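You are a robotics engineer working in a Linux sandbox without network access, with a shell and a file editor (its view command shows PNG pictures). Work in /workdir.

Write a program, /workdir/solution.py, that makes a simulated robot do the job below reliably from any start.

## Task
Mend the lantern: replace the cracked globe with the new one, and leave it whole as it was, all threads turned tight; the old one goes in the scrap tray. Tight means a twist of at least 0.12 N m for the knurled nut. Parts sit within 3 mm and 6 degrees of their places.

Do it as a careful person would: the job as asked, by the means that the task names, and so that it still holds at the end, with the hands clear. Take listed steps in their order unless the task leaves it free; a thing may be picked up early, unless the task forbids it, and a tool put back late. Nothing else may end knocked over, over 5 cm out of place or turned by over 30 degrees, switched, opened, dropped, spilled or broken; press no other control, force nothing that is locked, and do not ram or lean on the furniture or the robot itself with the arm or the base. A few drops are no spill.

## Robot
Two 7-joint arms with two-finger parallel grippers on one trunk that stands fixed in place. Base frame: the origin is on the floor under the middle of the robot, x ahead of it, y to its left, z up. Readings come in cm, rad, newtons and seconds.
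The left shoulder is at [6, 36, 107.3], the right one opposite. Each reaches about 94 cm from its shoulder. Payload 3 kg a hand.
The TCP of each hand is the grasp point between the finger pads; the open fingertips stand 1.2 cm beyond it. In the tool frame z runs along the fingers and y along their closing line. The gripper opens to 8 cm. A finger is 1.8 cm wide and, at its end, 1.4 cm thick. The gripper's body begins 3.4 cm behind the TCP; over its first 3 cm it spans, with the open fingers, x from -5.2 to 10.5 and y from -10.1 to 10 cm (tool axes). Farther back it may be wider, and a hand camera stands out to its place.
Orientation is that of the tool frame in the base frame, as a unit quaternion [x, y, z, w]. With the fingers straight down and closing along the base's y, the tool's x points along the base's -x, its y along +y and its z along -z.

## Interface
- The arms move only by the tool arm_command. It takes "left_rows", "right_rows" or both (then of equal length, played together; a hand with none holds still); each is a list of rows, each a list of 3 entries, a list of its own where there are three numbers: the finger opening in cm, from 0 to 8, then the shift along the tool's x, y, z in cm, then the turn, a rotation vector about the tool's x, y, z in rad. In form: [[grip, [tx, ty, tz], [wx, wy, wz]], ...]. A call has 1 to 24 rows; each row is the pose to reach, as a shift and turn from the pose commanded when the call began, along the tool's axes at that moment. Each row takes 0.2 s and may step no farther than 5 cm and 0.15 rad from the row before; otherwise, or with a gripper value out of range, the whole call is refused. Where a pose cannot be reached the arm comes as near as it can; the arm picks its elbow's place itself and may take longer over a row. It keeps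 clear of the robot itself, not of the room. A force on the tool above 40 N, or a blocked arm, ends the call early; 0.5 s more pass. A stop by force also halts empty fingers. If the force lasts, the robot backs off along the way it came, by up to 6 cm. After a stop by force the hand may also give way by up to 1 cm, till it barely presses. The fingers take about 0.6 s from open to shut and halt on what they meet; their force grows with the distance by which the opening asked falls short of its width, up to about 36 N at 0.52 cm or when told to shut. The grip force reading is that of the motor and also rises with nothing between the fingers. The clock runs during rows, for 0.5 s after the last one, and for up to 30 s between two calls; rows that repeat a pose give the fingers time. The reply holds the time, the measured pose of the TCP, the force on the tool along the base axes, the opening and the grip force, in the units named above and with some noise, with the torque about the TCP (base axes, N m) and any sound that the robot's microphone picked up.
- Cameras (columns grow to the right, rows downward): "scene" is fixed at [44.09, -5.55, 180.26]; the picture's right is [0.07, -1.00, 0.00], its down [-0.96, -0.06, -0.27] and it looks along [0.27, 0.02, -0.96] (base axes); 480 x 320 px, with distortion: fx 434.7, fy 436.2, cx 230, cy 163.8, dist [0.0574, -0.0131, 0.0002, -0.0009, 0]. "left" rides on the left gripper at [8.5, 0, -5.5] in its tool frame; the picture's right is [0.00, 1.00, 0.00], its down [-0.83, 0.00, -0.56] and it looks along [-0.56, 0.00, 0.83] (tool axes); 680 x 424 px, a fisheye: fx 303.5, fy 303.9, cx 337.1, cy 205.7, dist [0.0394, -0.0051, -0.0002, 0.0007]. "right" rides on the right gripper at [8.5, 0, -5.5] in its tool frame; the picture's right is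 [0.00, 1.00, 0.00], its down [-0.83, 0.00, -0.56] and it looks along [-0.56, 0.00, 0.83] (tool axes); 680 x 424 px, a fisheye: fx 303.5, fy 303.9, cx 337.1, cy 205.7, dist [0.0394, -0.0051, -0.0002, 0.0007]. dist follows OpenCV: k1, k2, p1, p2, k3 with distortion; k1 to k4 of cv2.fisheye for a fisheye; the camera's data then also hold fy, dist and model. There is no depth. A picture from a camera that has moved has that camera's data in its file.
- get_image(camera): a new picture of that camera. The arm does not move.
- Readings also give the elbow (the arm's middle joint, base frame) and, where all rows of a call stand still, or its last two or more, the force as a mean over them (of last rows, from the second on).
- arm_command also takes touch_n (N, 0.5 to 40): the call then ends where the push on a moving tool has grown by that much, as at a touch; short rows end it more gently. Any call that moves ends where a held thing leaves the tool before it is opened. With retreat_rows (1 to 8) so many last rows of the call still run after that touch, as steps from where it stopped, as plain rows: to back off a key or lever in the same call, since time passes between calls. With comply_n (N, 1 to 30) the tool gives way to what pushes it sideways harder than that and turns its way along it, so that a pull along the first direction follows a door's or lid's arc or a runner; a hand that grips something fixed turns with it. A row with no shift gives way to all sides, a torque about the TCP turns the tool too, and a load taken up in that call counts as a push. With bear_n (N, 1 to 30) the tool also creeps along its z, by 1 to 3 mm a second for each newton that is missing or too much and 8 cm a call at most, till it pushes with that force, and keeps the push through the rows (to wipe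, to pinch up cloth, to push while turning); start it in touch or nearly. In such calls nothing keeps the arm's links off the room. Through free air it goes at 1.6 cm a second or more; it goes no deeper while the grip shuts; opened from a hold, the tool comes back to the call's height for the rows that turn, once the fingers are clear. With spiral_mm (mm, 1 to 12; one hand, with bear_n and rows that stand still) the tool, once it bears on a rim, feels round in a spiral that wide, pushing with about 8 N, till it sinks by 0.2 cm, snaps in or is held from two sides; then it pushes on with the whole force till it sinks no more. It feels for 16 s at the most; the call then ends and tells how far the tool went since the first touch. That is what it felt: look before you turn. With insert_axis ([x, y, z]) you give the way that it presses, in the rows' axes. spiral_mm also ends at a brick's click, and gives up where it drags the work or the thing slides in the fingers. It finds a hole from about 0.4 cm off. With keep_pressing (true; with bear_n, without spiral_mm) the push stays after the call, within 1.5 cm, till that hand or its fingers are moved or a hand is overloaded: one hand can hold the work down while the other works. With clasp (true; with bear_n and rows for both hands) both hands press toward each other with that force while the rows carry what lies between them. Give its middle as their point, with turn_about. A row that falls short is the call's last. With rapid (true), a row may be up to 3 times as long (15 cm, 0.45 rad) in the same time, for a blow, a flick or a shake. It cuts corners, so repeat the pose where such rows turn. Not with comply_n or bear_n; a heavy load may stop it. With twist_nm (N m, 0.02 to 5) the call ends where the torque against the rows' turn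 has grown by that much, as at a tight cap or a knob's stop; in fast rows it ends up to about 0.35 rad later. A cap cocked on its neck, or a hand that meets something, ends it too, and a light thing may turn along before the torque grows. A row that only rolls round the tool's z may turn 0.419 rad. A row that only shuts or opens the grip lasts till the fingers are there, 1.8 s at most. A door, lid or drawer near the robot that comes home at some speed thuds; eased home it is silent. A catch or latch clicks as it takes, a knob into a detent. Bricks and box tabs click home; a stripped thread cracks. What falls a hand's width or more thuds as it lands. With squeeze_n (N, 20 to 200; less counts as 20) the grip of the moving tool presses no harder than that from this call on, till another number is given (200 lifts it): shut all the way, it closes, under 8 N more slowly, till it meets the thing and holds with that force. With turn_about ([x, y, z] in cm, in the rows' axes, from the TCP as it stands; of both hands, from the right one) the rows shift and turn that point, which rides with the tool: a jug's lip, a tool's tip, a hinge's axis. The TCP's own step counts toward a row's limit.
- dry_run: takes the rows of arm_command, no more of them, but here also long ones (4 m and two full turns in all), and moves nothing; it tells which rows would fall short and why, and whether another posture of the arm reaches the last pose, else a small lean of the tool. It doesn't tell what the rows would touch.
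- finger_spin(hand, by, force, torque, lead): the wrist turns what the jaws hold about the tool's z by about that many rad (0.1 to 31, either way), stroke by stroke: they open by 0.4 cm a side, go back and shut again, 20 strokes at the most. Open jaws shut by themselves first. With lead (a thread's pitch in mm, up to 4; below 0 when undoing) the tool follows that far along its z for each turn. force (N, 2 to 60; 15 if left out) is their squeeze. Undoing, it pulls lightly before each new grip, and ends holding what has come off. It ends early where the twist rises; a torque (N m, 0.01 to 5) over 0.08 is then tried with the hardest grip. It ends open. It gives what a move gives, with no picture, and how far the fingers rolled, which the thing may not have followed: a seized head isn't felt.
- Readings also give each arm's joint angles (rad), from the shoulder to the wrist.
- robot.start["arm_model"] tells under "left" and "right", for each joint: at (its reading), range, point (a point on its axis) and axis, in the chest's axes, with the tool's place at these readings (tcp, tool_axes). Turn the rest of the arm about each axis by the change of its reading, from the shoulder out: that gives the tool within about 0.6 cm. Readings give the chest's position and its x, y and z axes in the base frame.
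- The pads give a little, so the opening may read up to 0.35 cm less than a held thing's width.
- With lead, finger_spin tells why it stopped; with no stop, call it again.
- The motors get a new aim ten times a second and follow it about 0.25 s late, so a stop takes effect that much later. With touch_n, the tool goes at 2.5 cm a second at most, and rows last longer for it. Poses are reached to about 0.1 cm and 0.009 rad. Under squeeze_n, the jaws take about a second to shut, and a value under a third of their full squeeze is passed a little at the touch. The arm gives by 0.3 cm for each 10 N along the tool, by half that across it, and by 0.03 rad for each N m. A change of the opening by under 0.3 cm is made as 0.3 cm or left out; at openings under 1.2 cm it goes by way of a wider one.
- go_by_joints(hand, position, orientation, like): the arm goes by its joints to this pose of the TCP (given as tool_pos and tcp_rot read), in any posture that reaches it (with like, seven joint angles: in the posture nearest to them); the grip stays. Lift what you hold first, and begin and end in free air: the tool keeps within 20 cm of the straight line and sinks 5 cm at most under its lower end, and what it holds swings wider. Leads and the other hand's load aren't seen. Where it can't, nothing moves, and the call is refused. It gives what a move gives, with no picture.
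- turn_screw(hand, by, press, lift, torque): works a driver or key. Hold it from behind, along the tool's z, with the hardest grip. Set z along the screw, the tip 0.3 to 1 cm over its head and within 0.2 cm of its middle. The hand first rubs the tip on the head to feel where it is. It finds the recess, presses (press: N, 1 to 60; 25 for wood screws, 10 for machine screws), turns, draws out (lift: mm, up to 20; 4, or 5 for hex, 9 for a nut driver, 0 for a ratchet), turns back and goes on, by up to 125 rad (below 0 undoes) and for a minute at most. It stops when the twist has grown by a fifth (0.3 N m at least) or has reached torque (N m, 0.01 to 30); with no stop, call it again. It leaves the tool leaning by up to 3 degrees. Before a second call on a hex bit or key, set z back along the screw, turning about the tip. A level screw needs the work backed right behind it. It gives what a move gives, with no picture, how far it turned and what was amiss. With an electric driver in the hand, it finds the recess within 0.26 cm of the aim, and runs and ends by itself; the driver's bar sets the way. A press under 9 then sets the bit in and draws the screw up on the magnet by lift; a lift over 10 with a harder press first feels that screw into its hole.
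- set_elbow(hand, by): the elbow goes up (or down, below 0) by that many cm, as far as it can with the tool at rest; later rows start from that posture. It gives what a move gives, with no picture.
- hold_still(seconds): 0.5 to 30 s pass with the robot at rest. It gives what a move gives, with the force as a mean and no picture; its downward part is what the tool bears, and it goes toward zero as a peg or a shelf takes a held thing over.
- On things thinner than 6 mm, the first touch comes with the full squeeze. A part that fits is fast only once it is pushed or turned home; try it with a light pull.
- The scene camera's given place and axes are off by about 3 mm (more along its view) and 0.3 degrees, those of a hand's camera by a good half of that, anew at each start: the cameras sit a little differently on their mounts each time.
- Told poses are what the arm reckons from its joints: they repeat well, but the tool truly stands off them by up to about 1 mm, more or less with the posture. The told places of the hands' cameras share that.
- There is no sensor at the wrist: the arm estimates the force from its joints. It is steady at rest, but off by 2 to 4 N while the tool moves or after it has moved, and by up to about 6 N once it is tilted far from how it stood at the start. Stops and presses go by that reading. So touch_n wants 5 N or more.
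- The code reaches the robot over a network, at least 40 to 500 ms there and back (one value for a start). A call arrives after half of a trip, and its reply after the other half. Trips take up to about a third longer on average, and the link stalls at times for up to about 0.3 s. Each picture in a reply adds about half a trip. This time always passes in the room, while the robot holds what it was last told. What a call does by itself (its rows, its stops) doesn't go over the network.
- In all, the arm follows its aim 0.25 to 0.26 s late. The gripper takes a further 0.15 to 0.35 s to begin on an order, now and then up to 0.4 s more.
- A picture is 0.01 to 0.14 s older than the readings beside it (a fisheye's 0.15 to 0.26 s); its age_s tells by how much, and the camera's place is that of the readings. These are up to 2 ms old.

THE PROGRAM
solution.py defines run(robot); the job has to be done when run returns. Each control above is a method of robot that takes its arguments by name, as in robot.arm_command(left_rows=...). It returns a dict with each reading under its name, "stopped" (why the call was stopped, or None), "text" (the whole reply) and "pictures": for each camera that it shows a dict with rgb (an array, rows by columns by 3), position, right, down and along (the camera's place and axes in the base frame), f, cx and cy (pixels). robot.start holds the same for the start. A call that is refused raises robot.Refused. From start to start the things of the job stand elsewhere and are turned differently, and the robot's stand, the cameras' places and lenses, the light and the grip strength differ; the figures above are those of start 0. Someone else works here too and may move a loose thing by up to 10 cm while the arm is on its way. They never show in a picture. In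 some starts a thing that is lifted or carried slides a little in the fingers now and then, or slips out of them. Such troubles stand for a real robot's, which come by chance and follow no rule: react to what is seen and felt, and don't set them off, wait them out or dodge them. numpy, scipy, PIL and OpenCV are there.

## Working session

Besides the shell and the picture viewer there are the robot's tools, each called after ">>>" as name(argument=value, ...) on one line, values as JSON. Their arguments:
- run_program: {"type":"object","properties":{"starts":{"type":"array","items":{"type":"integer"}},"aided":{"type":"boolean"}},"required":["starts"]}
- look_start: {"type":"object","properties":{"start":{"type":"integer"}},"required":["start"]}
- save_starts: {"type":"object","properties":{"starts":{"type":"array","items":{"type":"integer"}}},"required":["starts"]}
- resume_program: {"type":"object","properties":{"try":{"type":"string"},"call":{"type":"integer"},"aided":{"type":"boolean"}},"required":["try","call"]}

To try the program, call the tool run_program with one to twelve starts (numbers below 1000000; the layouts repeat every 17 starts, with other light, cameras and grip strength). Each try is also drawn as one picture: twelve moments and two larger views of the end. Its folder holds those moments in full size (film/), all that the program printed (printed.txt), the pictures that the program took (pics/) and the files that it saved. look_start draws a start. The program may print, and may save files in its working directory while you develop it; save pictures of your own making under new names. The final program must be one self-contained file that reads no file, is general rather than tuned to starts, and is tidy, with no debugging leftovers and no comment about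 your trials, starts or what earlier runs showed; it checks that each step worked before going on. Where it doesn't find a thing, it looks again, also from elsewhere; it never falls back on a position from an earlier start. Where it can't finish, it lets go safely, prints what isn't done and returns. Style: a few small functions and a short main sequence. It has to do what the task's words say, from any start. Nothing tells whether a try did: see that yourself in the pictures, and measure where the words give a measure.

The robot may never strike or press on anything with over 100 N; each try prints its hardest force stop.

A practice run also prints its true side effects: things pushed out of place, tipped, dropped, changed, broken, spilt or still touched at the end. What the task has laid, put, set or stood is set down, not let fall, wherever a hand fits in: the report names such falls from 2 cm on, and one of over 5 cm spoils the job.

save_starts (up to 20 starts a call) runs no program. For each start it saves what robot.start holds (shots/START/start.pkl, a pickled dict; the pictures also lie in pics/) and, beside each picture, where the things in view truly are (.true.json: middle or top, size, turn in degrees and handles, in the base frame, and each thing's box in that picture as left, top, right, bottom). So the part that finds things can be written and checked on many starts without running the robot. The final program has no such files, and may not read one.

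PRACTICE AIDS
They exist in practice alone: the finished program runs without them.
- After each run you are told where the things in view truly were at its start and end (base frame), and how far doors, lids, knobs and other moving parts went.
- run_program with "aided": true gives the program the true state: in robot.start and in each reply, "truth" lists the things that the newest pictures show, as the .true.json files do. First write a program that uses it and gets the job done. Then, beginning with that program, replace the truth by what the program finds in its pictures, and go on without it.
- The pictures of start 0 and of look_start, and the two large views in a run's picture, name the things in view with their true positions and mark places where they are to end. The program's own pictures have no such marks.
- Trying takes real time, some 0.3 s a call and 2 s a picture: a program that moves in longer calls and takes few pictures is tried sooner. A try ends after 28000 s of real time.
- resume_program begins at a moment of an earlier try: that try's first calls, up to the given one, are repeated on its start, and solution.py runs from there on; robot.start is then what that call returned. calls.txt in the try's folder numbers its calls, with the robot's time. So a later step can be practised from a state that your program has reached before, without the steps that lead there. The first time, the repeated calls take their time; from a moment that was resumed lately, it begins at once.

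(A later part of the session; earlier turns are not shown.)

```bash
cd /workdir/dev; cat build.sh; wc -l src/*; cat src/1_see.py
```

```text
#!/bin/sh
cd /workdir; cat dev/src/1_see.py dev/src/2_move.py dev/src/3_job.py "$@" > solution.py; python3 -c "import ast;ast.parse(open('solution.py').read())"; wc -l solution.py
  237 src/1_see.py
  112 src/2_move.py
  526 src/3_job.py
  875 total
"""Mend the lantern: nut and hood off, cracked globe into the scrap tray, new globe in, hood on, nut tight.

The right hand does the work; the left one stands by and lends its camera. Lengths are in cm.
"""
from contextlib import suppress
from dataclasses import dataclass, field
from itertools import chain

import cv2
import numpy as np
from scipy.ndimage import distance_transform_edt, label, map_coordinates, maximum_filter
from scipy.spatial.transform import Rotation as Rot

UP, STILL = np.array([0.0, 0.0, 1.0]), np.zeros(3)
CELL = 0.5
GRID = np.stack(np.meshgrid(np.arange(40, 115, CELL), np.arange(-80, 60, CELL), [0.0], indexing="ij"), -1)[:, :, 0]

# The parts are turned shapes: a colour and a profile of (radius, height) pairs from foot to top.
NUT = [(0, 0), (0.88, 0), (0.88, 0.6), (1.2, 0.601), (1.2, 1.73), (0.83, 2.1), (0, 2.1)]
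HOOD = [(0, 0.15), (4.96, 0.15), (4.96, 0.3), (1.9, 2.3), (1.9, 4.0), (0, 4.0)]
GLOBE = [(0, 0), (2.8, 0), (2.8, 7.5), (0, 7.5)]
TANK = [(0, 0.6), (5.08, 0.6), (5.08, 3.8), (4.7, 4.5), (2.3, 5.9), (0, 5.9)]
ROD = [(0, 15.0), (0.26, 15.0), (0.26, 20.4), (0, 20.4)]
TRAY = np.array([6.5, 8.5, 3.5])  # half width, half length, height
PITCH = 0.1  # of the nut's thread
MATCH = 0.33  # the least support for which a part counts as seen


class Mishap(Exception):
    """A step went wrong in a way that a fresh attempt may cure."""


def unit(vectors):
    return vectors / np.maximum(np.linalg.norm(vectors, axis=-1, keepdims=True), 1e-9)


def apart(a, b):
    """Horizontal distance."""
    return np.linalg.norm(a[..., :2] - b[..., :2], axis=-1)


def tilt(up):
    """Degrees from the vertical."""
    return np.degrees(np.arccos(up[..., 2].clip(-1, 1)))


def at_height(points, z):
    return points + (z - points[..., 2])[..., None] * UP


def raised(profile, height):
    return [(r, z + height) for r, z in profile]


def combinations(*values):
    return [axis.ravel() for axis in np.meshgrid(*values)]


# ---------------------------------------------------------------- seeing

class View:
    """A hand camera's picture; colours are taken relative to the wood of the table."""

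    def __init__(self, picture, wood=0.0, mount=STILL):
        self.lens, self.wood = picture, wood
        self.axes = Rot.from_matrix([picture["right"], picture["down"], picture["along"]]).as_matrix()
        self.eye = picture["position"] + mount @ self.axes
        red, green, blue = np.log(cv2.GaussianBlur(picture["rgb"].astype(np.float32), (0, 0), 0.8) + 12).T
        self.layers = green, blue - red, green - (red + blue) / 2

    def colours(self, points):
        """Brightness, blueness and greenness where the points appear; NaN outside the picture."""
        x, y, z = np.moveaxis((points - self.eye) @ self.axes.T, -1, 0)
        aside = np.hypot(x, y) + 1e-9
        angle = np.arctan2(aside, z)
        scale = angle * np.polyval([*self.lens["dist"][::-1], 1], angle**2) / aside
        pixels = [self.lens["f"] * x * scale + self.lens["cx"] - 0.5, self.lens["fy"] * y * scale + self.lens["cy"] - 0.5]
        values = np.stack([map_coordinates(layer, pixels, order=1, cval=np.nan) for layer in self.layers], -1)
        return np.where(angle[..., None] < 1.08, values - self.wood, np.nan)

    def likeness(self, tint, points):
        light, blue, green = np.moveaxis(self.colours(points), -1, 0)
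        if tint in ("glass", "soot"):
            return (blue + 4 * green) / 0.25 if tint == "glass" else -light / 0.7
        return {"blue": (blue - 0.35) / 0.3,
                "brass": (2 * green - blue - 0.25) / 0.4,
                "grey": np.minimum(blue - 0.1, 0.7 - blue) / 0.15,
                "wood": (0.2 - np.abs(blue)) / 0.1 - (-light - 0.6).clip(0) * 4}[tint].clip(0, 1)


def outline(profile, foot, up, eye):
    """Points on the silhouette of a turned shape as seen from the eye, and their outward normals."""
    r, z = np.array(profile, float).T
    nr, nz = unit(np.c_[np.diff(z), -np.diff(r)]).T
    height = (eye - foot) @ up
    front = eye - foot - height * up
    spokes = unit(np.array([front, np.cross(up, front)]))
    spacing, points, normals = 0.06 + r.max() / 12, [], []
    for k in range(1, len(nr)):
        grazing = (r[k] - nz[k] * (height - z[k]) / nr[k]) / np.linalg.norm(front) if nr[k] else np.inf
        if abs(grazing) < 1:
            count = int(np.hypot(r[k + 1] - r[k], z[k + 1] - z[k]) / spacing) + 3
            flank = np.linspace((r[k], z[k]), (r[k + 1], z[k + 1]), count)[1:-1]
            for side in (-1, 1):
                plane = np.array([(grazing, side * np.sqrt(1 - grazing**2)) @ spokes, up])
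                points.append(flank @ plane)
                normals.append(np.tile((nr[k], nz[k]) @ plane, (len(flank), 1)))
        if nr[k - 1] * nz[k] > nz[k - 1] * nr[k]:
            angles = np.arange(0, 2 * np.pi, spacing / r[k])
            out = np.c_[np.cos(angles), np.sin(angles)] @ spokes
            rim = r[k] * out + z[k] * up
            ray, below, above = foot + rim - eye, nr[k - 1] * out + nz[k - 1] * up, nr[k] * out + nz[k] * up
            across = unit(np.cross(np.cross(up, out), ray))
            shows = (below * ray).sum(1) * (above * ray).sum(1) < 0
            points.append(rim[shows])
            normals.append((across * np.sign((across * (below + above)).sum(1, keepdims=True)))[shows])
    return foot + np.vstack(points), np.vstack(normals)


def unhidden(points, tint, eye, solids):
    """Which points have no solid in front of them and none of their own colour behind them."""
    free = np.ones(len(points), bool)
    for colour, profile, foot, up in solids:
        depths = np.arange(-20, 20 if colour == tint else 0, 0.4)
        sight = points[:, None] + depths[:, None] * unit(points - eye)[:, None] - foot
        height, (r, z) = sight @ up, np.array(profile[1:-1]).T
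        free &= ((sight**2).sum(-1) - height**2 >= np.interp(height, z, r, 0, 0) ** 2 - 1e-6).all(1)
    return free


def edges(view, tint, points, normals, reach):
    """For outline points in the picture: which they are, the way to the best edge, its strength, a pixel's size."""
    pixel = (np.linalg.norm(points - view.eye, axis=1) / view.lens["f"]).clip(0.1 if tint in ("glass", "soot") else 0)
    count = int(reach / pixel.mean()) + 2
    steps = np.arange(-count - 3, count + 4)
    lines = view.likeness(tint, points[:, None] + (steps * pixel[:, None])[..., None] * normals[:, None])
    seen = ~np.isnan(lines).any(1)
    windows = np.lib.stride_tricks.sliding_window_view(lines[seen], 7, axis=1)
    drop, steps = (windows @ [0.3, 0.4, 0.3, 0, -0.3, -0.4, -0.3]).clip(0), steps[3:-3]
    best = np.argmax(drop * np.exp(-((steps / count) ** 2)), axis=1)
    peak = drop**2 * (np.abs(steps - steps[best, None]) <= 2) + 1e-9
    return seen, peak @ steps / peak.sum(1) * pixel[seen], drop[np.arange(len(best)), best].clip(0, 1), pixel[seen]


def freedom(shift, turn=STILL, mount=0.0, axes=np.eye(3)):
    """How far a fit may be expected to shift and turn a part (along the given axes) and shift the camera."""
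    return np.r_[shift, turn, [mount] * 3][:, None] * np.kron(np.eye(3), axes)


@dataclass
class Fit:
    foot: np.ndarray
    up: np.ndarray
    support: float = 0.0  # the share of the outline that lies on edges
    mount: np.ndarray = field(default_factory=lambda: STILL)


def fit(views, shapes, foot, up, free, others=(), reach=0.7):
    """Move the shapes until their outlines lie on the edges in the views."""
    pose, spent = Fit(foot, up), np.zeros(9)
    for reach in (reach, 0.6 * reach, 0.3, 0.2, 0.2):
        solids = [(tint, profile, pose.foot, pose.up) for tint, profile in shapes] + list(others)
        pivot, found = pose.foot + shapes[0][1][-1][1] / 2 * pose.up, [np.zeros((0, 12))]
        for view in views:
            for tint, profile in shapes:
                points, normals = outline(profile, pose.foot - pose.mount @ view.axes, pose.up, view.eye)
                points = points + pose.mount @ view.axes
                keep = unhidden(points + 0.08 * normals, tint, view.eye + pose.mount @ view.axes, solids)
                if keep.any():
                    seen, *edge = edges(view, tint, points[keep] - pose.mount @ view.axes, normals[keep], reach)
                    points, normals = points[keep][seen], normals[keep][seen]
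                    found.append(np.column_stack([normals, np.cross(points - pivot, normals), -normals @ view.axes.T, *edge]))
        found = np.vstack(found)
        slopes, (gap, strength, pixel), step = found[:, :9] @ free.T, found[:, 9:].T, np.zeros(9)
        if len(found) < 12:
            return Fit(foot, up)
        for _ in range(4):
            weight = strength**2 / (1 + (3 * (gap - slopes @ step) / reach) ** 2) / (0.01 + 4 * pixel**2)
            step = np.linalg.solve(slopes.T * weight @ slopes + np.eye(9), slopes.T @ (weight * gap) - spent)
        spent += step
        shift, turn, mount = np.split(step @ free, 3)
        turn = Rot.from_rotvec(turn)
        support = np.mean(strength * np.exp(-(((gap - slopes @ step) / (0.05 + pixel)) ** 2)))
        pose = Fit(pivot + shift + turn.apply(pose.foot - pivot), turn.apply(pose.up), support, pose.mount + mount)
    return pose


def presence(view, shapes, feet):
    """How much the view looks as if the shapes stood at each of these places: their colour inside, none beside."""
    side, scores = unit(np.cross(feet - view.eye, UP)), []
    for tint, profile in shapes:
        r, z = np.array(profile[1:-1]).T
        heights = np.linspace(z[0], z[-1], 5)[1:4]
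        inside = [feet + h * UP + s * np.interp(h, z, r) * side for h in heights for s in (-0.6, 0, 0.6)]
        beside = [feet + heights[0] * UP + s * (1.15 * r.max() + 0.4) * side for s in (-1, 1)]
        inside, beside = view.likeness(tint, np.array(inside)), view.likeness(tint, np.array(beside))
        scores.append((inside - beside.mean(0)).clip(-1, 1).mean(0) - np.abs(beside[0] - beside[1]) / 4)
    return np.nan_to_num(np.mean(scores, axis=0))


def candidates(views, shapes, level, allowed=True, count=12):
    """The likeliest places at this level, each with its score and the two views that agree on it."""
    scores = np.array([presence(view, shapes, GRID + level * UP) for view in views])
    second = np.sort(scores, axis=0)[-2] * allowed
    peaks = np.argwhere((second == maximum_filter(second, 7)) & (second > 0.1))
    peaks = sorted(map(tuple, peaks), key=lambda peak: -second[peak])[:count]
    return [(second[p], GRID[p] + level * UP, [views[k] for k in np.argsort(scores[:, p[0], p[1]])[-2:]]) for p in peaks]


def find_tray(views, table):
    """Middle and axes of the grey rectangle with wood round it, or None."""
    grey = np.min([np.nan_to_num(view.likeness("grey", GRID + (table + 3.3) * UP), nan=1.0) for view in views], axis=0)
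    offsets = np.stack(np.mgrid[-28:29, -28:29], -1) * CELL
    best = 0.55, None
    for angle in np.radians(np.arange(0, 180, 10)):
        axes = Rot.from_rotvec(angle * UP).as_matrix().T
        beyond = (np.abs(offsets @ axes[:2, :2].T) - TRAY[:2]).max(-1)
        inside, around = beyond < 0, (beyond > 0) & (beyond < 2.5)
        score = cv2.filter2D(grey, -1, inside / inside.sum() - around / around.sum())
        if score.max() > best[0]:
            best = score.max(), (GRID.reshape(-1, 3)[score.argmax()] + table * UP, axes)
    return best[1]



def depth_in(region):
    """How far each cell of the grid lies inside the region."""
    return distance_transform_edt(np.pad(region, 1))[1:-1, 1:-1] * CELL


def map_table(views, table):
    """The cells that are table top, the bare ones, and those under something bulky."""
    wood = [cv2.GaussianBlur(np.nan_to_num(view.likeness("wood", GRID + table * UP)), (0, 0), 1.5) for view in views]
    patches = label(np.max(wood, axis=0) > 0.7)[0]
    bare = (patches == np.bincount(patches[patches > 0], minlength=1).argmax()).astype(np.uint8)
    top = cv2.fillConvexPoly(np.zeros_like(bare), cv2.convexHull(cv2.findNonZero(bare)), 1) > 0
    return top, bare > 0, distance_transform_edt(depth_in(top > bare) < 3.5) * CELL <= 3.5
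```

```bash
cd /workdir/dev; cat src/2_move.py; cat aid2.py
```

```text
# ---------------------------------------------------------------- moving

CLEAR = 29.0  # height above the table at which the hand and its load pass over everything
LOWEST = 1.65  # height above the table at which the fingertips just clear it
HEADINGS, LEANS = np.arange(-90.0, 211.0, 10.0), np.arange(-45.0, 46.0, 15.0)
# Balls (x, y, z, radius) in the tool frame round the gripper's body, its camera and the wrist.
HAND = [(0, side * y, z, r) for side in (1, -1) for y, z, r in [(8, -5.6, 2.5), (4, -5.6, 2.5), (7, -9, 3), (2.5, -9, 3)]]
HAND += [(-4, 0, -6, 2.5), (8.9, 0, -6.3, 2.4), (5.5, 0, -8.5, 2), (0, 0, -13, 4.6), (0, 0, -17, 5), (0, 0, -21, 5.5)]
# Posts (x, y, top, radius) round the lantern's tank, gallery, burner, rod and valve knob.
LANTERN = [(0, 0, 4.2, 5.4), (0, 0, 5.3, 4.3), (0, 0, 9.6, 3.6), (0, 0, 14.5, 2), (0, 0, 20.5, 0.4), (-4.6, 0, 8.5, 1.5)]


def tool_axes(heading, lean=0.0):
    """Fingers down, leaning toward the heading; both in degrees."""
    return Rot.from_euler("ZY", np.stack(np.broadcast_arrays(heading, 180.0 - lean), axis=-1), degrees=True)


class Arm:
    """One arm: its latest readings, its moves and its kinematics."""

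    def __init__(self, robot, side):
        self.robot, self.side, self.opening, self.mount = robot, side, 8.0, STILL
        self.note(robot.start)
        model, chest = robot.start["arm_model"][side], np.array(robot.start["chest axes"])
        self.home, self.limits = np.array(model["at"]), np.array(model["range"]).T
        self.points = np.array(model["point"] + [model["tcp"]]) @ chest + robot.start["chest position"]
        self.axes = np.array(model["axis"]) @ chest
        self.home_rot = Rot.from_matrix((np.array(model["tool_axes"]) @ chest).T)
        picture, ahead = robot.start["pictures"][side], at_height(GRID[40:90, 70:200], self.points[0, 2] - 33)
        self.wood = np.nanmedian(View(picture).colours(ahead), axis=(0, 1))
        self.first_view = View(picture, self.wood)

    def note(self, reply):
        self.pos = np.array(reply[f"{self.side}_tool_pos"])
        self.rot = Rot.from_quat(reply[f"{self.side}_tcp_rot"])
        self.width = reply[f"{self.side}_width"]
        self.joints = np.array(reply[f"{self.side}_joint angles"])
        return reply["stopped"]

    def look(self):
        return View(self.robot.get_image(camera=self.side)["pictures"][self.side], self.wood, self.mount)

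    def play(self, steps, **options):
        rows = [[self.opening, shift.tolist(), turn.tolist()] for shift, turn in steps]
        return self.note(self.robot.arm_command(**{f"{self.side}_rows": rows}, **options))

    def move(self, pos, rot=None, step=4.0, **options):
        """Go straight to the pose; returns why the arm stopped early, if it did."""
        rot = self.rot if rot is None else rot
        for _ in range(4):
            shift, turn = self.rot.inv().apply(pos - self.pos), (self.rot.inv() * rot).as_rotvec()
            count = int(max(np.linalg.norm(shift) / step, np.linalg.norm(turn) / 0.14)) + 1
            stopped = self.play([(shift * k / count, turn * k / count) for k in range(1, min(count, 24) + 1)], **options)
            if stopped or count <= 24:
                return stopped

    def is_at(self, pos, rot):
        return np.linalg.norm(pos - self.pos) < 0.7 and (self.rot.inv() * rot).magnitude() < 0.06

    def advance(self, distance):
        """Shift the aim along the tool, whatever the load on it."""
        self.play([(distance * share * UP, STILL) for share in (0.5, 1)])

    def grip(self, opening):
        self.opening = float(opening)
        self.play([(STILL, STILL)])

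    def roll(self, angle, step=0.3, wait=0, **options):
        count = int(abs(angle) / step) + 1
        return self.play([(STILL, angle * max(k, 0) / count * UP) for k in range(1 - wait, count + 1)], **options)

    def change_posture(self, pos, rot, like):
        """At a place in free air, swing by the joints into a posture like the given one."""
        self.move(pos)
        like = self.solve(pos[None], rot, like[None])[0][0]
        self.note(self.robot.go_by_joints(hand=self.side, position=pos.tolist(), orientation=rot.as_quat().tolist(), like=like.tolist()))

    def forward(self, joints):
        turn, shift, points, axes = Rot.identity(len(joints)), np.zeros((len(joints), 3)), [], []
        for k in range(7):
            points.append(turn.apply(self.points[k]) + shift)
            axes.append(turn.apply(self.axes[k]))
            step = Rot.from_rotvec(axes[k] * (joints[:, [k]] - self.home[k]))
            turn, shift = step * turn, step.apply(shift - points[k]) + points[k]
        return turn.apply(self.points[7]) + shift, turn * self.home_rot, np.stack(points, 1), np.stack(axes, 1)

    def solve(self, pos, rot, joints=None):
        """For many poses at once: joint angles, whether they reach, and where the joints then are."""
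        if joints is None:
            joints = np.tile([0.0, 0.5, 0.0, 1.5, 0.0, 0.6, 0.0], (len(pos), 1))
            joints[:, 0] = -np.arctan2(*(pos - self.points[0]).T[1::-1])
            joints[:, 6] = 1.9 - (1.9 - np.arctan2(*rot.apply([0, 1, 0]).T[:2])) % (2 * np.pi)
        for _ in range(50):
            tcp, tool, points, axes = self.forward(joints)
            miss = np.hstack([(pos - tcp) / 30, (rot * tool.inv()).as_rotvec()])
            slopes = np.concatenate([np.cross(axes, tcp[:, None] - points) / 30, axes], axis=2)
            step = (slopes @ np.linalg.solve(slopes.transpose(0, 2, 1) @ slopes + 0.003 * np.eye(6), miss[..., None]))[..., 0]
            step /= np.maximum(1, np.abs(step).max(axis=1, keepdims=True) / 0.3)
            joints = np.clip(joints + step, self.limits[0] + 0.1, self.limits[1] - 0.1)
        return joints, 30 * np.linalg.norm(miss, axis=1) < 0.05, points


def clearance(pos, rot, opening, joint_points, posts):
    """For many poses: the room between hand or forearm and the posts, and their lowest height."""
    fingers = [(0, side * (opening / 2 + y), z, r) for side in (1, -1) for y, z, r in [(0.7, 0.2, 1.2), (2.3, -2.2, 1.8)]]
    hand, elbow, wrist = np.array(fingers + HAND), joint_points[:, 3], joint_points[:, 4]
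    balls = np.stack([pos + rot.apply(ball) for ball in hand[:, :3]] + list(np.linspace(wrist, elbow, 7)[:3]), 1)
    radii = np.r_[hand[:, 3], 6, 6, 6.5]
    gaps = [np.hypot((apart(balls, post) - post[3]).clip(0), (balls[..., 2] - post[2]).clip(0)) for post in posts]
    return (np.min(gaps, axis=0) - radii).min(axis=1), (balls[..., 2] - radii).min(axis=1)


import json, sys, builtins, time, traceback
VERBOSE = ()
NAMES = {'cracked globe': 'cracked globe', 'new globe': 'new globe', 'hood': 'lantern hood', 'nut': 'knurled nut'}
np.set_printoptions(precision=2, suppress=True, linewidth=250)
def print(*a):
    with open('out.txt', 'a') as f: builtins.print(f'{P.n}', *a, file=f)
def _where(k=2):
    f, out = sys._getframe(k), []
    while f:
        if f.f_code.co_name not in ('<lambda>', '<genexpr>', 'call', 'attempt', 'run', '_run', 'look', 'play', 'wrapped') and 'self' in f.f_locals: out.append(f.f_code.co_name)
        f = f.f_back
    return '/'.join(out[::-1])
class Proxy:
    def __init__(s, robot):
        s.r, s.start, s.Refused, s.n, s.T, s.job, s.t, s.force = robot, robot.start, robot.Refused, 0, {}, None, 0, None
        s.eat(robot.start)
    def eat(s, r):
        for t in r.get('truth') or []:
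            if 'centre' in t: s.T[t['name']] = t
        s.t = r.get('time', s.t); s.force = r.get('right_force', s.force)
    def __getattr__(s, name):
        def call(**kw):
            r = getattr(s.r, name)(**kw); s.n += 1; s.eat(r)
            if r.get('stopped') and 'as was asked' not in r['stopped']: print('STOP', _where(), r['stopped'][:150])
            snd = [l for l in r['text'].split('\n') if 'sound' in l.lower() or 'heard' in l.lower()]
            if snd: print('SOUND', _where(), snd)
            if VERBOSE and 'right_tool_pos' in r and any(v in _where() for v in VERBOSE): print('  ', _where().split('/', 1)[-1], r['right_tool_pos'], r['right_force'], r['right_torque'][2], r['right_width'], round(r['right_joint angles'][6], 2), bool(r['stopped']), _state())
            if name == 'go_by_joints': print('by joints', _where(), np.array(kw['position']), s.job.arm.joints, np.array(kw['like']))
            if name == 'finger_spin': print('spin', r.get('fingers rolled'), r['right_tool_pos'], _state())
            if kw.get('spiral_mm'): print('SPIRAL', s.job.arm.pos, r['right_tool_pos'])
            if name == 'get_image' and s.T:
                a = s.job.arm
                with open('log.jsonl', 'a') as f:
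                    f.write(json.dumps(dict(n=s.n, cam=kw['camera'], tag=_where(), held=s.job.held and s.job.held.name, pos=a.pos.tolist(), rot=a.rot.as_quat().tolist(), width=a.width, T=s.T)) + '\n')
            return r
        return call
def _state():
    if 'gas lantern' not in P.T: return ''
    L, N = P.T['gas lantern'], P.T['knurled nut']
    return f"L {L['centre']} {L['yaw']} {L['tilt']} N {N['centre']} {(N['yaw'] - L['yaw']) % 360} {N['tilt']}"
def _err(part, pose):
    if not pose: return 'none'
    m = pose.foot + part.height / 2 * pose.up; t = P.T.get(NAMES[part.name])
    return f"{m} tilt {tilt(pose.up):.1f} sup {pose.support:.2f}" + (f" err {m - t['centre']} true tilt {t['tilt']}" if t else '')
def _after(name, f):
    old = getattr(Job, name)
    def wrapped(self, *a, **k):
        r = old(self, *a, **k); f(self, r, *a); return r
    wrapped.__name__ = name; setattr(Job, name, wrapped)
def _hl(rot):
    y, z = rot.apply([0, 1, 0]), rot.apply(UP); h = np.arctan2(-y[0], y[1])
    return round(np.degrees(h)), round(np.degrees(np.arctan2(z[:2] @ [np.cos(h), np.sin(h)], -z[2])))
_after('track', lambda j, r, p, l: print('track', p.name, _err(p, p.pose)))
_after('in_hand', lambda j, r, *a: print('in_hand', _where(3).split('/')[-1], j.held.name, _err(j.held, j.held.pose), j.hold.foot))
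_after('resting_pose', lambda j, r, p, v, m: print('resting', p.name, m, '->', _err(p, r), r.up))
_after('guesses', lambda j, r, p, v: print('guesses', p.name, len(v), [(g.foot.round(1).tolist(), round(float(g.support), 2)) for g in r[:4]]))
_after('choose', lambda j, r, pos, rot, *a: print('choose', _where(3).split('/')[-1], pos[r[0]], _hl(rot[r[0]]), r[1]))
_after('find_lantern', lambda j, r, *a: print('lantern', j.lantern, 'err', j.lantern[:2] - P.T['gas lantern']['centre'][:2] if 'gas lantern' in P.T else ''))
_after('survey', lambda j, r: print('survey', j.lantern, j.arm.mount, j.tray[0], _state()))
_after('comes_free', lambda j, r, t: print('free', r, round(t, 2), 'rel %.2f' % ((FITS[-1][1] - FITS[-2][1])[2] - (FITS[-1][0].foot - FITS[-2][0].foot)[2]), FITS[-1][1] - FITS[-2][1], _state()))
FITS = []; _fit = fit
def fit(*a, **k):
    r = _fit(*a, **k); FITS.append((r, P.job.arm.pos)); return r
_after('pressed_roll', lambda j, r, a: print('pressed', a, _state()))
_after('sits_right', lambda j, r, p: r is not None and p.pose and j.on_lantern(p) and print('sits', p.name, r, p.pose.foot - j.seat(p), _err(p, p.pose)))
_after('let_go', lambda j, r, p: print(f'let_go [{P.t:.0f}]', p.name))
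_init = Job.__init__
def _new_init(job, robot):
    _init(job, robot); robot.job = job
Job.__init__ = _new_init
_run = run
def run(robot):
    global P
    P = Proxy(robot); t = time.process_time()
    try: _run(P)
    except Exception: print('CRASH', traceback.format_exc())
    print('END', P.t, 'cpu', round(time.process_time() - t), {n[:12]: (t['centre'], t.get('yaw'), t.get('tilt')) for n, t in P.T.items()})
```

```bash
cd /workdir/dev; cat src/3_job.py
```

```text
# ---------------------------------------------------------------- the parts and where they are

@dataclass(eq=False)
class Part:
    name: str
    tint: str
    profile: list
    seat: float  # height of its foot above the table when it sits on the lantern
    grip: float  # height of the grasp above its foot
    width: float  # what the fingers read on it
    lean: float  # of the hand that takes it to and from the lantern
    pauses: tuple  # heights above the seat at which the aim is corrected
    rests: tuple  # tilts at which it can lie on the table
    pose: Fit = None

    def __post_init__(self):
        self.radius, self.height = np.max(self.profile, axis=0)
        self.shapes = [(self.tint, self.profile)]
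        self.standoff, self.opening = 8 + self.lean / 7.5, min(8.0, self.width + 2.6)

    def middle(self):
        return self.pose.foot + self.height / 2 * self.pose.up

    def underside(self, up):
        """Height of the lowest point above the foot when the part's axis points this way."""
        return np.min([z * up[..., 2] - r * np.sin(np.radians(tilt(up))) for r, z in self.profile], axis=0)


class Bench:
    """What is known of the table and the things on it."""

    def __init__(self):
        self.nut = Part("nut", "brass", NUT, 19.6, 1.65, 2.4, 0, (3.0, 1.6), (0, 62, 90, 139, 180))
        self.hood = Part("hood", "blue", HOOD, 15.6, 3.7, 3.75, 0, (5.8,), (0,))
        self.old = Part("cracked globe", "soot", GLOBE, 8.9, 6.3, 5.7, 45, (), (0, 90))
        self.new = Part("new globe", "glass", GLOBE, 8.9, 6.3, 5.7, 45, (12.5, 6.5, 2.0), (0, 90))
        self.parts = self.nut, self.hood, self.old, self.new
        self.table = self.lantern = self.tray = self.held = self.top = self.bare = self.bulky = None

    def seat(self, part):
        return self.lantern + part.seat * UP

    def loose(self, besides=None):
        return [part for part in self.parts if part.pose and part is not self.held and part is not besides]

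    def on_lantern(self, part):
        return part in self.loose() and part.pose.foot[2] > self.table + 7 and apart(part.pose.foot, self.lantern) < 4

    def beyond_tray(self, points):
        """Distance outside the tray's rim; below zero inside."""
        middle, axes = self.tray
        return (np.abs((points - middle) @ axes[:2].T) - TRAY[:2]).max(axis=-1)

    def solids(self, besides=None):
        """The shapes that may hide a part, the lantern's tank first."""
        parts = [(p.tint, p.profile, p.pose.foot, p.pose.up) for p in self.parts if p.pose and p is not besides]
        return [("blue", TANK, self.lantern, UP)] + parts

    def posts(self, besides=None):
        """Posts (x, y, top, radius) round all that the hand has to miss."""
        at_lantern = besides is not None and (besides is self.held or self.on_lantern(besides))
        cells = at_height(GRID, self.table)
        rim = cells[np.abs(self.beyond_tray(cells) + 0.3) < CELL / 2][::2]
        tall = self.bulky & (depth_in(self.bulky) < 1) & (self.beyond_tray(cells) > 4.5)
        posts = [np.r_[point + TRAY[2] * UP, 0.4] for point in rim] + [np.r_[point + 24 * UP, 0.5] for point in cells[tall][::4]]
        for part in self.loose(besides):
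            if not (at_lantern and self.on_lantern(part)):
                posts.append(np.r_[part.middle() + part.height / 2 * UP, part.radius + tilt(part.pose.up).clip(0, 90) / 90])
        return posts if at_lantern else posts + list(np.r_[self.lantern, 0] + LANTERN)

    def free_spots(self, shoulder):
        """The best places to put a part down, and what each costs: roomy, near the lantern and within reach."""
        room = np.minimum(depth_in(self.bare), apart(GRID, self.lantern) - 6)
        for part in self.loose():
            room = np.minimum(room, apart(GRID, part.middle()) - part.radius)
        cost = (14 - room).clip(0) + apart(GRID, self.lantern) / 8 + (apart(GRID, shoulder) - 74).clip(0)
        cost = np.where(room > 7, cost, np.inf)[::6, ::6].ravel()
        best = np.argsort(cost)[:6]
        return at_height(GRID[::6, ::6].reshape(-1, 3)[best], self.table), cost[best]

    def tray_spots(self):
        middle, axes = self.tray
        spots = np.transpose(combinations([-2, 0, 2], [-3, 0, 3], 0.4))
        return middle + spots @ axes, apart(spots, STILL)

    def find_lantern(self, views):
        """Fit the lantern, with what sits on it, to the views; search the table if it has gone from its place."""
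        seated = [part for part in self.parts if self.on_lantern(part)]
        shapes, free = [("blue", TANK), ("brass", ROD)], freedom([1, 1, 0.02])
        pose = fit(views, shapes, self.lantern, UP, free, self.solids()[1:])
        if pose.support < MATCH:
            fits = [fit(two, shapes[:1], foot, UP, free, reach=1.0)
                    for _, foot, two in candidates(views, shapes[:1], self.table, self.top, 4)]
            pose = max(fits + [pose], key=lambda each: each.support)
        if pose.support < MATCH:
            raise Mishap("the lantern is not to be seen")
        for part in seated:
            part.pose.foot = part.pose.foot + pose.foot - self.lantern
        self.lantern = pose.foot

    def guesses(self, part, views):
        """Where the part may be, on the lantern or on the table, the likeliest first."""
        others = self.solids(part)
        fits = [fit(views, part.shapes, self.seat(part) + high * UP, UP, freedom([0.3, 0.3, 1]), others) for high in (0, 2)]
        allowed = self.top & (~self.bulky | (self.beyond_tray(GRID) < 4)) & (apart(GRID, self.lantern) > 5)
        for _, foot, two in candidates(views, part.shapes, self.table, allowed & (GRID[..., 0] < 105)):
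            pose = fit(two, part.shapes, foot, UP, freedom([1, 1, 0.1]), others, reach=1.0)
            if apart(pose.foot, self.lantern) > 4 + part.radius:
                fits.append(pose)
        return sorted((each for each in fits if each.support > 0.6 * MATCH), key=lambda each: -each.support)

    def resting_pose(self, part, views, middle):
        """The best of all the ways in which the part can lie there."""
        others = self.solids(part)
        if middle[2] > self.table + 7:
            return fit(views, part.shapes, middle - part.height / 2 * UP, UP, freedom([0.3, 0.3, 1], [0.05, 0.05, 0]), others)
        level, fits = self.table + 0.4 * (self.beyond_tray(middle) < 0), []
        for rest in part.rests:
            for azimuth in range(0, 360, 45) if rest % 180 else [0]:
                up = Rot.from_euler("ZY", [azimuth, rest], degrees=True).apply(UP)
                foot = at_height(middle - part.height / 2 * up, level - part.underside(up))
                fits.append(fit(views, part.shapes, foot, up, freedom([1, 1, 0.1], [0, 0, 0.5]), others))
        return max(fits, key=lambda pose: pose.support * self.right_way_round(part, views, pose) - 0.02 * pose.up[0])

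    def right_way_round(self, part, views, pose):
        """The nut is closed on top and shows a dark bore in its foot."""
        for view in views if part is self.nut else ():
            facing = unit(view.eye - pose.foot) @ pose.up
            end = pose.foot + (facing > 0) * part.height * pose.up
            if abs(facing) > 0.6 and (view.colours(end[None])[0, 0] < -1.2) != (facing < 0):
                return False
        return True


# ---------------------------------------------------------------- the work

class Job(Bench):
    def __init__(self, robot):
        super().__init__()
        self.robot, self.arm, self.left = robot, Arm(robot, "right"), Arm(robot, "left")
        self.hold = self.held_width = None  # the held part's pose in the tool frame, and the opening on it

    def choose(self, pos, rot, cost, back, opening, posts):
        """The cheapest pose that the arm reaches with room to spare: there, on the way in and overhead."""
        joints = None
        for at in (pos, pos - back * rot.apply(UP), at_height(pos, np.maximum(pos[:, 2], self.table + CLEAR))):
            joints, reached, points = self.arm.solve(at, rot, joints)
            room, lowest = clearance(at, rot, opening, points, posts)
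            cost = np.where(reached & (room > 0.5) & (lowest > self.table + 0.1), cost, np.inf) + (4 - room).clip(0) ** 2 / 3
            cost += 4 * (0.1 - joints[:, 5]).clip(0) + 4 * (0.8 - joints[:, 3]).clip(0)
        best = np.argmin(cost)
        if np.isinf(cost[best]):
            raise Mishap("there is no free way for the hand")
        return best, joints[best]

    def go(self, pos, rot=None, step=4.0, **options):
        rot = self.arm.rot if rot is None else rot
        stopped = self.arm.move(pos, rot, step, **options)
        self.check_hold()
        if stopped or not self.arm.is_at(pos, rot):
            raise Mishap(stopped or "the arm fell short")

    def check_hold(self):
        if self.held and self.arm.width < self.held_width - 0.7:
            part, self.held = self.held, None
            raise Mishap(f"the {part.name} slipped out of the fingers")

    def travel(self, pos, rot, posture=None):
        """Go to the pose over the top of everything."""
        arm, ceiling = self.arm, self.table + CLEAR
        over = at_height(pos, max(pos[2], ceiling))
        if arm.pos[2] < ceiling - 1:
            self.go(at_height(arm.pos, ceiling))
        posture = arm.solve(over[None], rot, None if posture is None else posture[None])[0][0]
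        if abs(posture[6] - arm.joints[6]) > 2.4:
            arm.roll((posture[6] - arm.joints[6]) / 2)
        arm.move(over, rot)
        self.check_hold()
        if not arm.is_at(over, rot) or np.abs(arm.joints - posture)[4:].max() > 1.2:
            arm.change_posture(at_height(arm.points[0] + (48, 0, 0), ceiling + 3), rot, posture)
            self.go(over, rot)
        if not arm.is_at(pos, rot):
            self.go(pos, rot, touch_n=10)

    # ------------------------------------------------------------ looking

    def overviews(self, middle):
        """A growing list of views of the table, from one place after another."""
        views = []
        for x, y, heading in ((-12, 10, 5), (-14, -12, -5), (-16, 26, 0), (-14, -32, 0), (4, -22, 50), (-2, 14, -60)):
            self.travel(middle + (x, y, CLEAR + 4), tool_axes(heading, 10))
            views.append(self.arm.look())
            if len(views) > 1:
                yield views

    def close_views(self, part, point):
        """Views of the point from three sides."""
        heading, lean = combinations(HEADINGS, [0, 15, 30])
        rot, cost, views = tool_axes(heading, lean), np.abs(heading) / 90 + np.abs(lean - 15) / 30, []
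        pos = point - (7 + 2.5 * part.radius) * rot.apply(UP)
        for _ in range(3):
            best, posture = self.choose(pos, rot, cost, 0, self.arm.opening, self.posts() + [np.r_[point + 4 * UP, 4]])
            self.travel(pos[best], rot[best], posture)
            views.append(self.arm.look())
            cost = cost + 10 * np.exp(-(((heading - heading[best]) / 50) ** 2))
        return views

    def side_views(self, part, rot, posture=None):
        """Views of the lantern from the left and the right of the way down to the part's seat."""
        views = []
        for side in (9, -9):
            self.travel(at_height(self.lantern + rot.apply([0, side, -4]), self.table + CLEAR), rot, posture)
            views.append(self.arm.look())
        if self.held:
            self.in_hand(views[-1])
        self.find_lantern(views)
        return views

    def locate(self, part):
        """Search for the part unless it is known where it is."""
        tried = []
        for views in self.overviews(self.lantern) if part.pose is None else ():
            self.find_lantern(views)
            for guess in self.guesses(part, views):
                if all(np.linalg.norm(guess.foot - foot) > 2.5 for foot in tried):
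                    tried.append(guess.foot)
                    middle = guess.foot + part.height / 2 * UP
                    with suppress(Mishap):
                        pose = self.resting_pose(part, self.close_views(part, middle), middle)
                        if pose.support > MATCH:
                            part.pose = pose
                            return
        if part.pose is None:
            raise Mishap(f"the {part.name} is not to be seen")

    def track(self, part, leeway):
        """Take a fresh look at a part that should be where it was."""
        was, views = part.pose, [self.arm.look()]
        pose = fit(views, part.shapes, was.foot, was.up, freedom([0.5, 0.5, 0.05], [0, 0, 0.05]), self.solids(part))
        if pose.support < MATCH or apart(pose.foot, was.foot) > leeway or not self.right_way_round(part, views, pose):
            raise Mishap(f"the {part.name} is not where it was")
        part.pose = pose

    def in_hand(self, view=None):
        """See how the held part sits in the fingers."""
        arm, part, views = self.arm, self.held, [view or self.arm.look()]
        foot, up = arm.pos + arm.rot.apply(self.hold.foot), arm.rot.apply(self.hold.up)
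        part.pose = pose = fit(views, part.shapes, foot, up, freedom([0.3] * 3, [0.04] * 3))
        if pose.support < MATCH:
            raise Mishap(f"the {part.name} is not to be seen in the fingers")
        self.hold = Fit(arm.rot.inv().apply(pose.foot - arm.pos), arm.rot.inv().apply(pose.up))

    def survey(self):
        """Find the lantern, gauge the camera against it, and map the table with the tray and the new globe."""
        arm, whole = self.arm, [("blue", raised(HOOD, self.hood.seat)), ("brass", raised(NUT, self.nut.seat)), ("blue", TANK)]
        views, shoulder = [arm.first_view, self.left.first_view], arm.points[0]
        self.left.move(self.left.points[0] + (36, 2, 6), tool_axes(-25, 20))
        self.table = shoulder[2] - 26
        for more in chain([[]], self.overviews(at_height(shoulder + (64, 20, 0), self.table))):
            guesses = [guess for z in shoulder[2] - np.arange(26, 41, 1.5) for guess in candidates(views + more, whole, z, count=1)]
            fits = [fit(two, whole, foot, UP, freedom([1, 1, 1]), reach=1.0) for _, foot, two in guesses]
            pose = max(fits, key=lambda each: each.support, default=Fit(STILL, UP))
            if pose.support > MATCH:
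                break
        else:
            raise Mishap("the lantern is not to be seen")
        self.table, arm.mount, views = pose.foot[2], STILL, []
        for heading, lean, back in ((-50, 0, 11), (40, 0, 9), (130, 0, 11), (30, 20, 14), (-20, 45, 16)):
            rot = tool_axes(heading, lean)
            self.travel(pose.foot + 20 * UP - back * rot.apply(UP), rot)
            views.append(arm.look())
        for reach in (0.7, 0.4):
            pose = fit(views, whole, pose.foot, UP, freedom([1, 1, 1], mount=0.2), reach=reach)
        if pose.support < MATCH:
            raise Mishap("the lantern is not where it was")
        self.lantern, self.table, arm.mount = pose.foot, pose.foot[2], pose.mount
        for part in (self.nut, self.hood, self.old):
            part.pose = Fit(self.seat(part), UP)
        for more in self.overviews(self.lantern):
            self.tray = find_tray(more, self.table)
            if self.tray:
                self.top, self.bare, self.bulky = map_table(views + more, self.table)
                self.bulky &= apart(GRID, self.lantern) > 8
                return
        raise Mishap("the scrap tray is not to be seen")

    # ------------------------------------------------------------ handling

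    def grasp_point(self, part, rot):
        pos = part.pose.foot + part.grip * part.pose.up - part.lean / 150 * rot.apply(UP)
        return at_height(pos, np.maximum(pos[..., 2], self.table + LOWEST + 0.4 * (self.beyond_tray(pos) < 0)))

    def grasp(self, part):
        """Shut the fingers on the part: in the grip that suits the lantern, or else in one that can stand it up."""
        arm, up = self.arm, part.pose.up
        turned = np.degrees(np.arctan2(up[1], up[0])) % 10 * (tilt(up) > 20)
        heading, lean = combinations(HEADINGS + turned, [part.lean] if self.on_lantern(part) else LEANS)
        rot = tool_axes(heading, lean)
        held_up = rot.inv().apply(up)
        skew, tilts = np.abs(held_up[:, 1]), np.array([tilt(tool_axes(0, each).apply(held_up)) for each in LEANS])
        widths = part.width * np.sqrt(1 - skew.clip(0, 1) ** 2) + part.height * skew
        cost = (np.abs(heading) / 45) ** 2 / 2 + tilts.min(axis=0) / 2 + 20 * np.minimum(skew, 1 - skew)
        cost += 25 * (tilts[LEANS == part.lean][0] > 10) + np.where(widths < part.opening - 1, 0, np.inf)
        best, posture = self.choose(self.grasp_point(part, rot), rot, cost, part.standoff, part.opening, self.posts(part))
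        rot, arm.opening = rot[best], part.opening
        self.travel(self.grasp_point(part, rot) - part.standoff * rot.apply(UP), rot, posture)
        for back, leeway in ((0.4 * part.standoff, 2.0), (0.0, 1.0), (0.0, 0.7)):
            self.track(part, leeway)
            self.go(self.grasp_point(part, rot) - back * rot.apply(UP), rot, 0.5, touch_n=7)
        self.hold = Fit(arm.rot.inv().apply(part.pose.foot - arm.pos), arm.rot.inv().apply(part.pose.up))
        arm.grip(0)
        if not min(part.width, part.height) - 0.5 < arm.width < widths[best] + 0.5:
            raise Mishap(f"the fingers missed the {part.name}")

    def take(self, part):
        self.locate(part)
        threaded = part is self.nut and self.on_lantern(part)
        self.grasp(part)
        if threaded:
            self.unscrew()
        self.held, self.held_width = part, self.arm.width
        self.go(self.arm.pos + 1.5 * UP, step=0.5)
        self.go(at_height(self.arm.pos, self.table + CLEAR), step=2.0)
        self.in_hand()

    def fetch(self, part):
        """End up holding the part in the grip that suits the lantern, by way of the table if need be."""
        for _ in range(6):
            if not self.held:
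                self.take(part)
            if tilt(tool_axes(0, part.lean).apply(self.hold.up)) < 3.5:
                return
            self.put(part, *self.free_spots(self.arm.points[0]))
        raise Mishap(f"the {part.name} will not stand upright")

    def let_go(self, part):
        self.held = None
        self.arm.grip(part.opening)
        self.arm.move(self.arm.pos - part.standoff * self.arm.rot.apply(UP), step=2.0)

    def put(self, part, spots, cost, check=None):
        """Set the held part down on one of the spots, as upright as the hand can bring it."""
        spot, heading, lean = combinations(range(len(spots)), HEADINGS[::2], LEANS)
        rot = tool_axes(heading, lean)

        def tool_point(rot, spot):
            foot, up = rot.apply(self.hold.foot), rot.apply(self.hold.up)
            return at_height(spot - foot, spot[..., 2] + np.maximum(LOWEST, -foot[..., 2] - part.underside(up)))

        up = rot.apply(self.hold.up)
        cost = cost[spot] + np.abs(heading - 10) / 30 + tilt(up) / 2 + (tilt(up) > 25) * (25 + 10 * unit(up * (1, 1, 0))[:, 0])
        best, posture = self.choose(tool_point(rot, spots[spot]), rot, cost, part.standoff, part.opening, self.posts())
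        rot, spot = rot[best], spots[spot[best]]
        self.travel(at_height(tool_point(rot, spot), self.table + CLEAR), rot, posture)
        if check:
            check(spot)
        self.go(tool_point(rot, spot) + 4.5 * UP, rot, touch_n=10)
        self.in_hand()
        pos = tool_point(rot, spot)
        self.go(pos + 1.2 * UP, rot, 0.5, touch_n=7)
        touched = self.arm.move(pos - 0.7 * UP, rot, 0.15, touch_n=5)
        self.check_hold()
        if not touched or self.arm.pos[2] > pos[2] + 0.7:
            raise Mishap(f"the {part.name} did not meet the table")
        self.let_go(part)
        part.pose = Fit(spot, UP) if tilt(up[best]) < 25 else None
        if part.pose:
            self.track(part, 1.5)

    def insert(self, part):
        """Lower the held part along the rod until it sits."""
        arm, rot = self.arm, tool_axes(HEADINGS, part.lean)
        cost = ((HEADINGS - 100 * (part is self.nut)) / 45) ** 2
        best, posture = self.choose(self.seat(part) - rot.apply(self.hold.foot), rot, cost, part.standoff, part.opening, self.posts(part))
        rot = rot[best]
        self.side_views(part, rot, posture)
        self.travel(at_height(self.seat(part) - rot.apply(self.hold.foot), self.table + CLEAR), rot, posture)
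        for height in part.pauses + part.pauses[-1:]:
            self.in_hand()
            pos = self.seat(part) - rot.apply(self.hold.foot)
            self.go(pos + height * UP, rot, 0.5, touch_n=6)
        proud = 1.2 if part is self.nut else 0.35
        touched = arm.move(pos - 0.8 * UP, rot, 0.25, touch_n=5)
        if arm.pos[2] > pos[2] + proud:
            arm.play([(STILL, STILL)] * 6, bear_n=4, spiral_mm=5, insert_axis=arm.rot.inv().apply(-UP).tolist())
        self.check_hold()
        self.in_hand()
        if not touched or part.pose.foot[2] > self.seat(part)[2] + proud:
            raise Mishap(f"the {part.name} did not go home")

    def comes_free(self, turn):
        """Turn the nut under a slight push, then pull lightly: does it follow the hand while the hood stays behind?"""
        arm, hood = self.arm, self.hood
        arm.advance(0.1)
        if arm.roll(turn) or arm.width < self.nut.width - 0.5:
            raise Mishap("the nut does not turn freely")
        start, before = arm.pos, fit([arm.look()], hood.shapes, hood.pose.foot, UP, freedom([0.5, 0.5, 0.05]))
        arm.advance(-0.55)
        after = fit([arm.look()], hood.shapes, before.foot, UP, freedom([0.2, 0.2, 0.5]))
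        if (arm.pos - start)[2] - (after.foot - before.foot)[2] > 0.2:
            return True
        arm.advance(0.45)
        return False

    def pressed_roll(self, angle):
        """Turn the nut while pressing on it, so that the lantern does not turn along."""
        self.arm.roll(angle, 0.065, wait=6, bear_n=10)
        self.arm.advance(-0.25)

    def unscrew(self):
        """Undo the nut stroke by stroke, and end up holding it."""
        arm, pos, (low, high) = self.arm, self.arm.pos, self.arm.limits[:, 6]
        self.pressed_roll(-0.8)
        for _ in range(14):
            stroke = arm.joints[6] - low - 0.3
            if self.comes_free(-stroke):
                return
            pos = pos + PITCH * stroke / (2 * np.pi) * UP
            arm.grip(self.nut.width + 1.4)
            arm.roll(high - arm.joints[6])
            arm.move(pos)
            arm.grip(0)
        raise Mishap("the nut does not come off")

    def spin_until(self, angle, torque):
        """Turn the nut clockwise; true if it resists with that twist."""
        stopped = self.arm.note(self.robot.finger_spin(hand=self.arm.side, by=angle, lead=10 * PITCH, torque=torque))
        if stopped and "twist" not in stopped:
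            raise Mishap(stopped)
        return bool(stopped)

    def screw_down(self):
        """Start the held nut on its thread and run it down onto the hood."""
        if self.comes_free(self.arm.limits[1, 6] - 0.3 - self.arm.joints[6]):
            raise Mishap("the nut has not caught its thread")
        self.held = None
        if not any(self.spin_until(31, 0.09) for _ in range(5)):
            raise Mishap("the nut does not get down to the hood")

    def sits_right(self, part):
        """Look from two sides whether the part is level on its seat."""
        if not self.on_lantern(part):
            return False
        views = self.side_views(part, tool_axes(0, 20))
        pose = fit(views, part.shapes, self.seat(part), UP, freedom([0.3, 0.3, 0.5], [0.03, 0.03, 0]), self.solids(part))
        part.pose = pose if pose.support > MATCH else None
        return bool(part.pose) and np.abs(pose.foot - self.seat(part)).max() < 0.4 and tilt(pose.up) < 5

    # ------------------------------------------------------------ the steps; each may be begun again after a mishap

    def park(self, part):
        self.locate(part)
        if self.on_lantern(part):
            self.take(part)
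        if self.held:
            self.put(part, *self.free_spots(self.arm.points[0]))

    def scrap(self, part):
        def check_tray(spot):
            self.tray = find_tray([self.left.look()], self.table) or self.tray
            if self.beyond_tray(spot) > -3:
                raise Mishap("the scrap tray is not where it was")

        self.locate(part)
        if self.held or self.beyond_tray(part.middle()) > -2:
            self.fetch(part)
            self.put(part, *self.tray_spots(), check_tray)
            check_tray(part.middle())

    def install(self, part):
        self.locate(part)
        if not self.sits_right(part):
            self.fetch(part)
            self.insert(part)
            if part is self.nut:
                self.screw_down()
            self.let_go(part)
            if not self.sits_right(part):
                raise Mishap(f"the {part.name} does not sit right")

    def tighten(self, nut):
        self.locate(nut)
        self.grasp(nut)
        self.pressed_roll(1.1)
        if not self.spin_until(0.2, 0.14):
            raise Mishap("the nut is still loose")
        self.let_go(nut)

    def attempt(self, step, *parts):
        """Do the step; after a mishap, draw back, look afresh and begin it again."""
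        for _ in range(6):
            try:
                step(*parts)
                return True
            except (Mishap, self.robot.Refused) as mishap:
                print(f"{step.__name__}: {mishap}")
            for part in () if self.held else parts:
                self.let_go(part)
                part.pose = None
        return False

    def withdraw(self):
        """Lay down whatever is still held, and take the hand away from the work."""
        if self.held:
            self.attempt(self.park, self.held)
        if self.lantern is not None:
            self.attempt(lambda: self.travel(self.lantern + (-18, -14, CLEAR + 6), tool_axes(20, 15)))


def run(robot):
    job = Job(robot)
    steps = [("find the lantern and the scrap tray", job.survey),
             ("find the new globe", job.locate, job.new),
             ("take the nut off", job.park, job.nut),
             ("take the hood off", job.park, job.hood),
             ("put the cracked globe in the scrap tray", job.scrap, job.old),
             ("put the new globe in", job.install, job.new),
             ("put the hood back", job.install, job.hood),
             ("screw the nut on", job.install, job.nut),
             ("tighten the nut", job.tighten, job.nut)]
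    while steps and job.attempt(*steps[0][1:]):
        steps.pop(0)
    job.withdraw()
    print("Not done: " + "; ".join(step[0] for step in steps) if steps else "The lantern is mended.")
```

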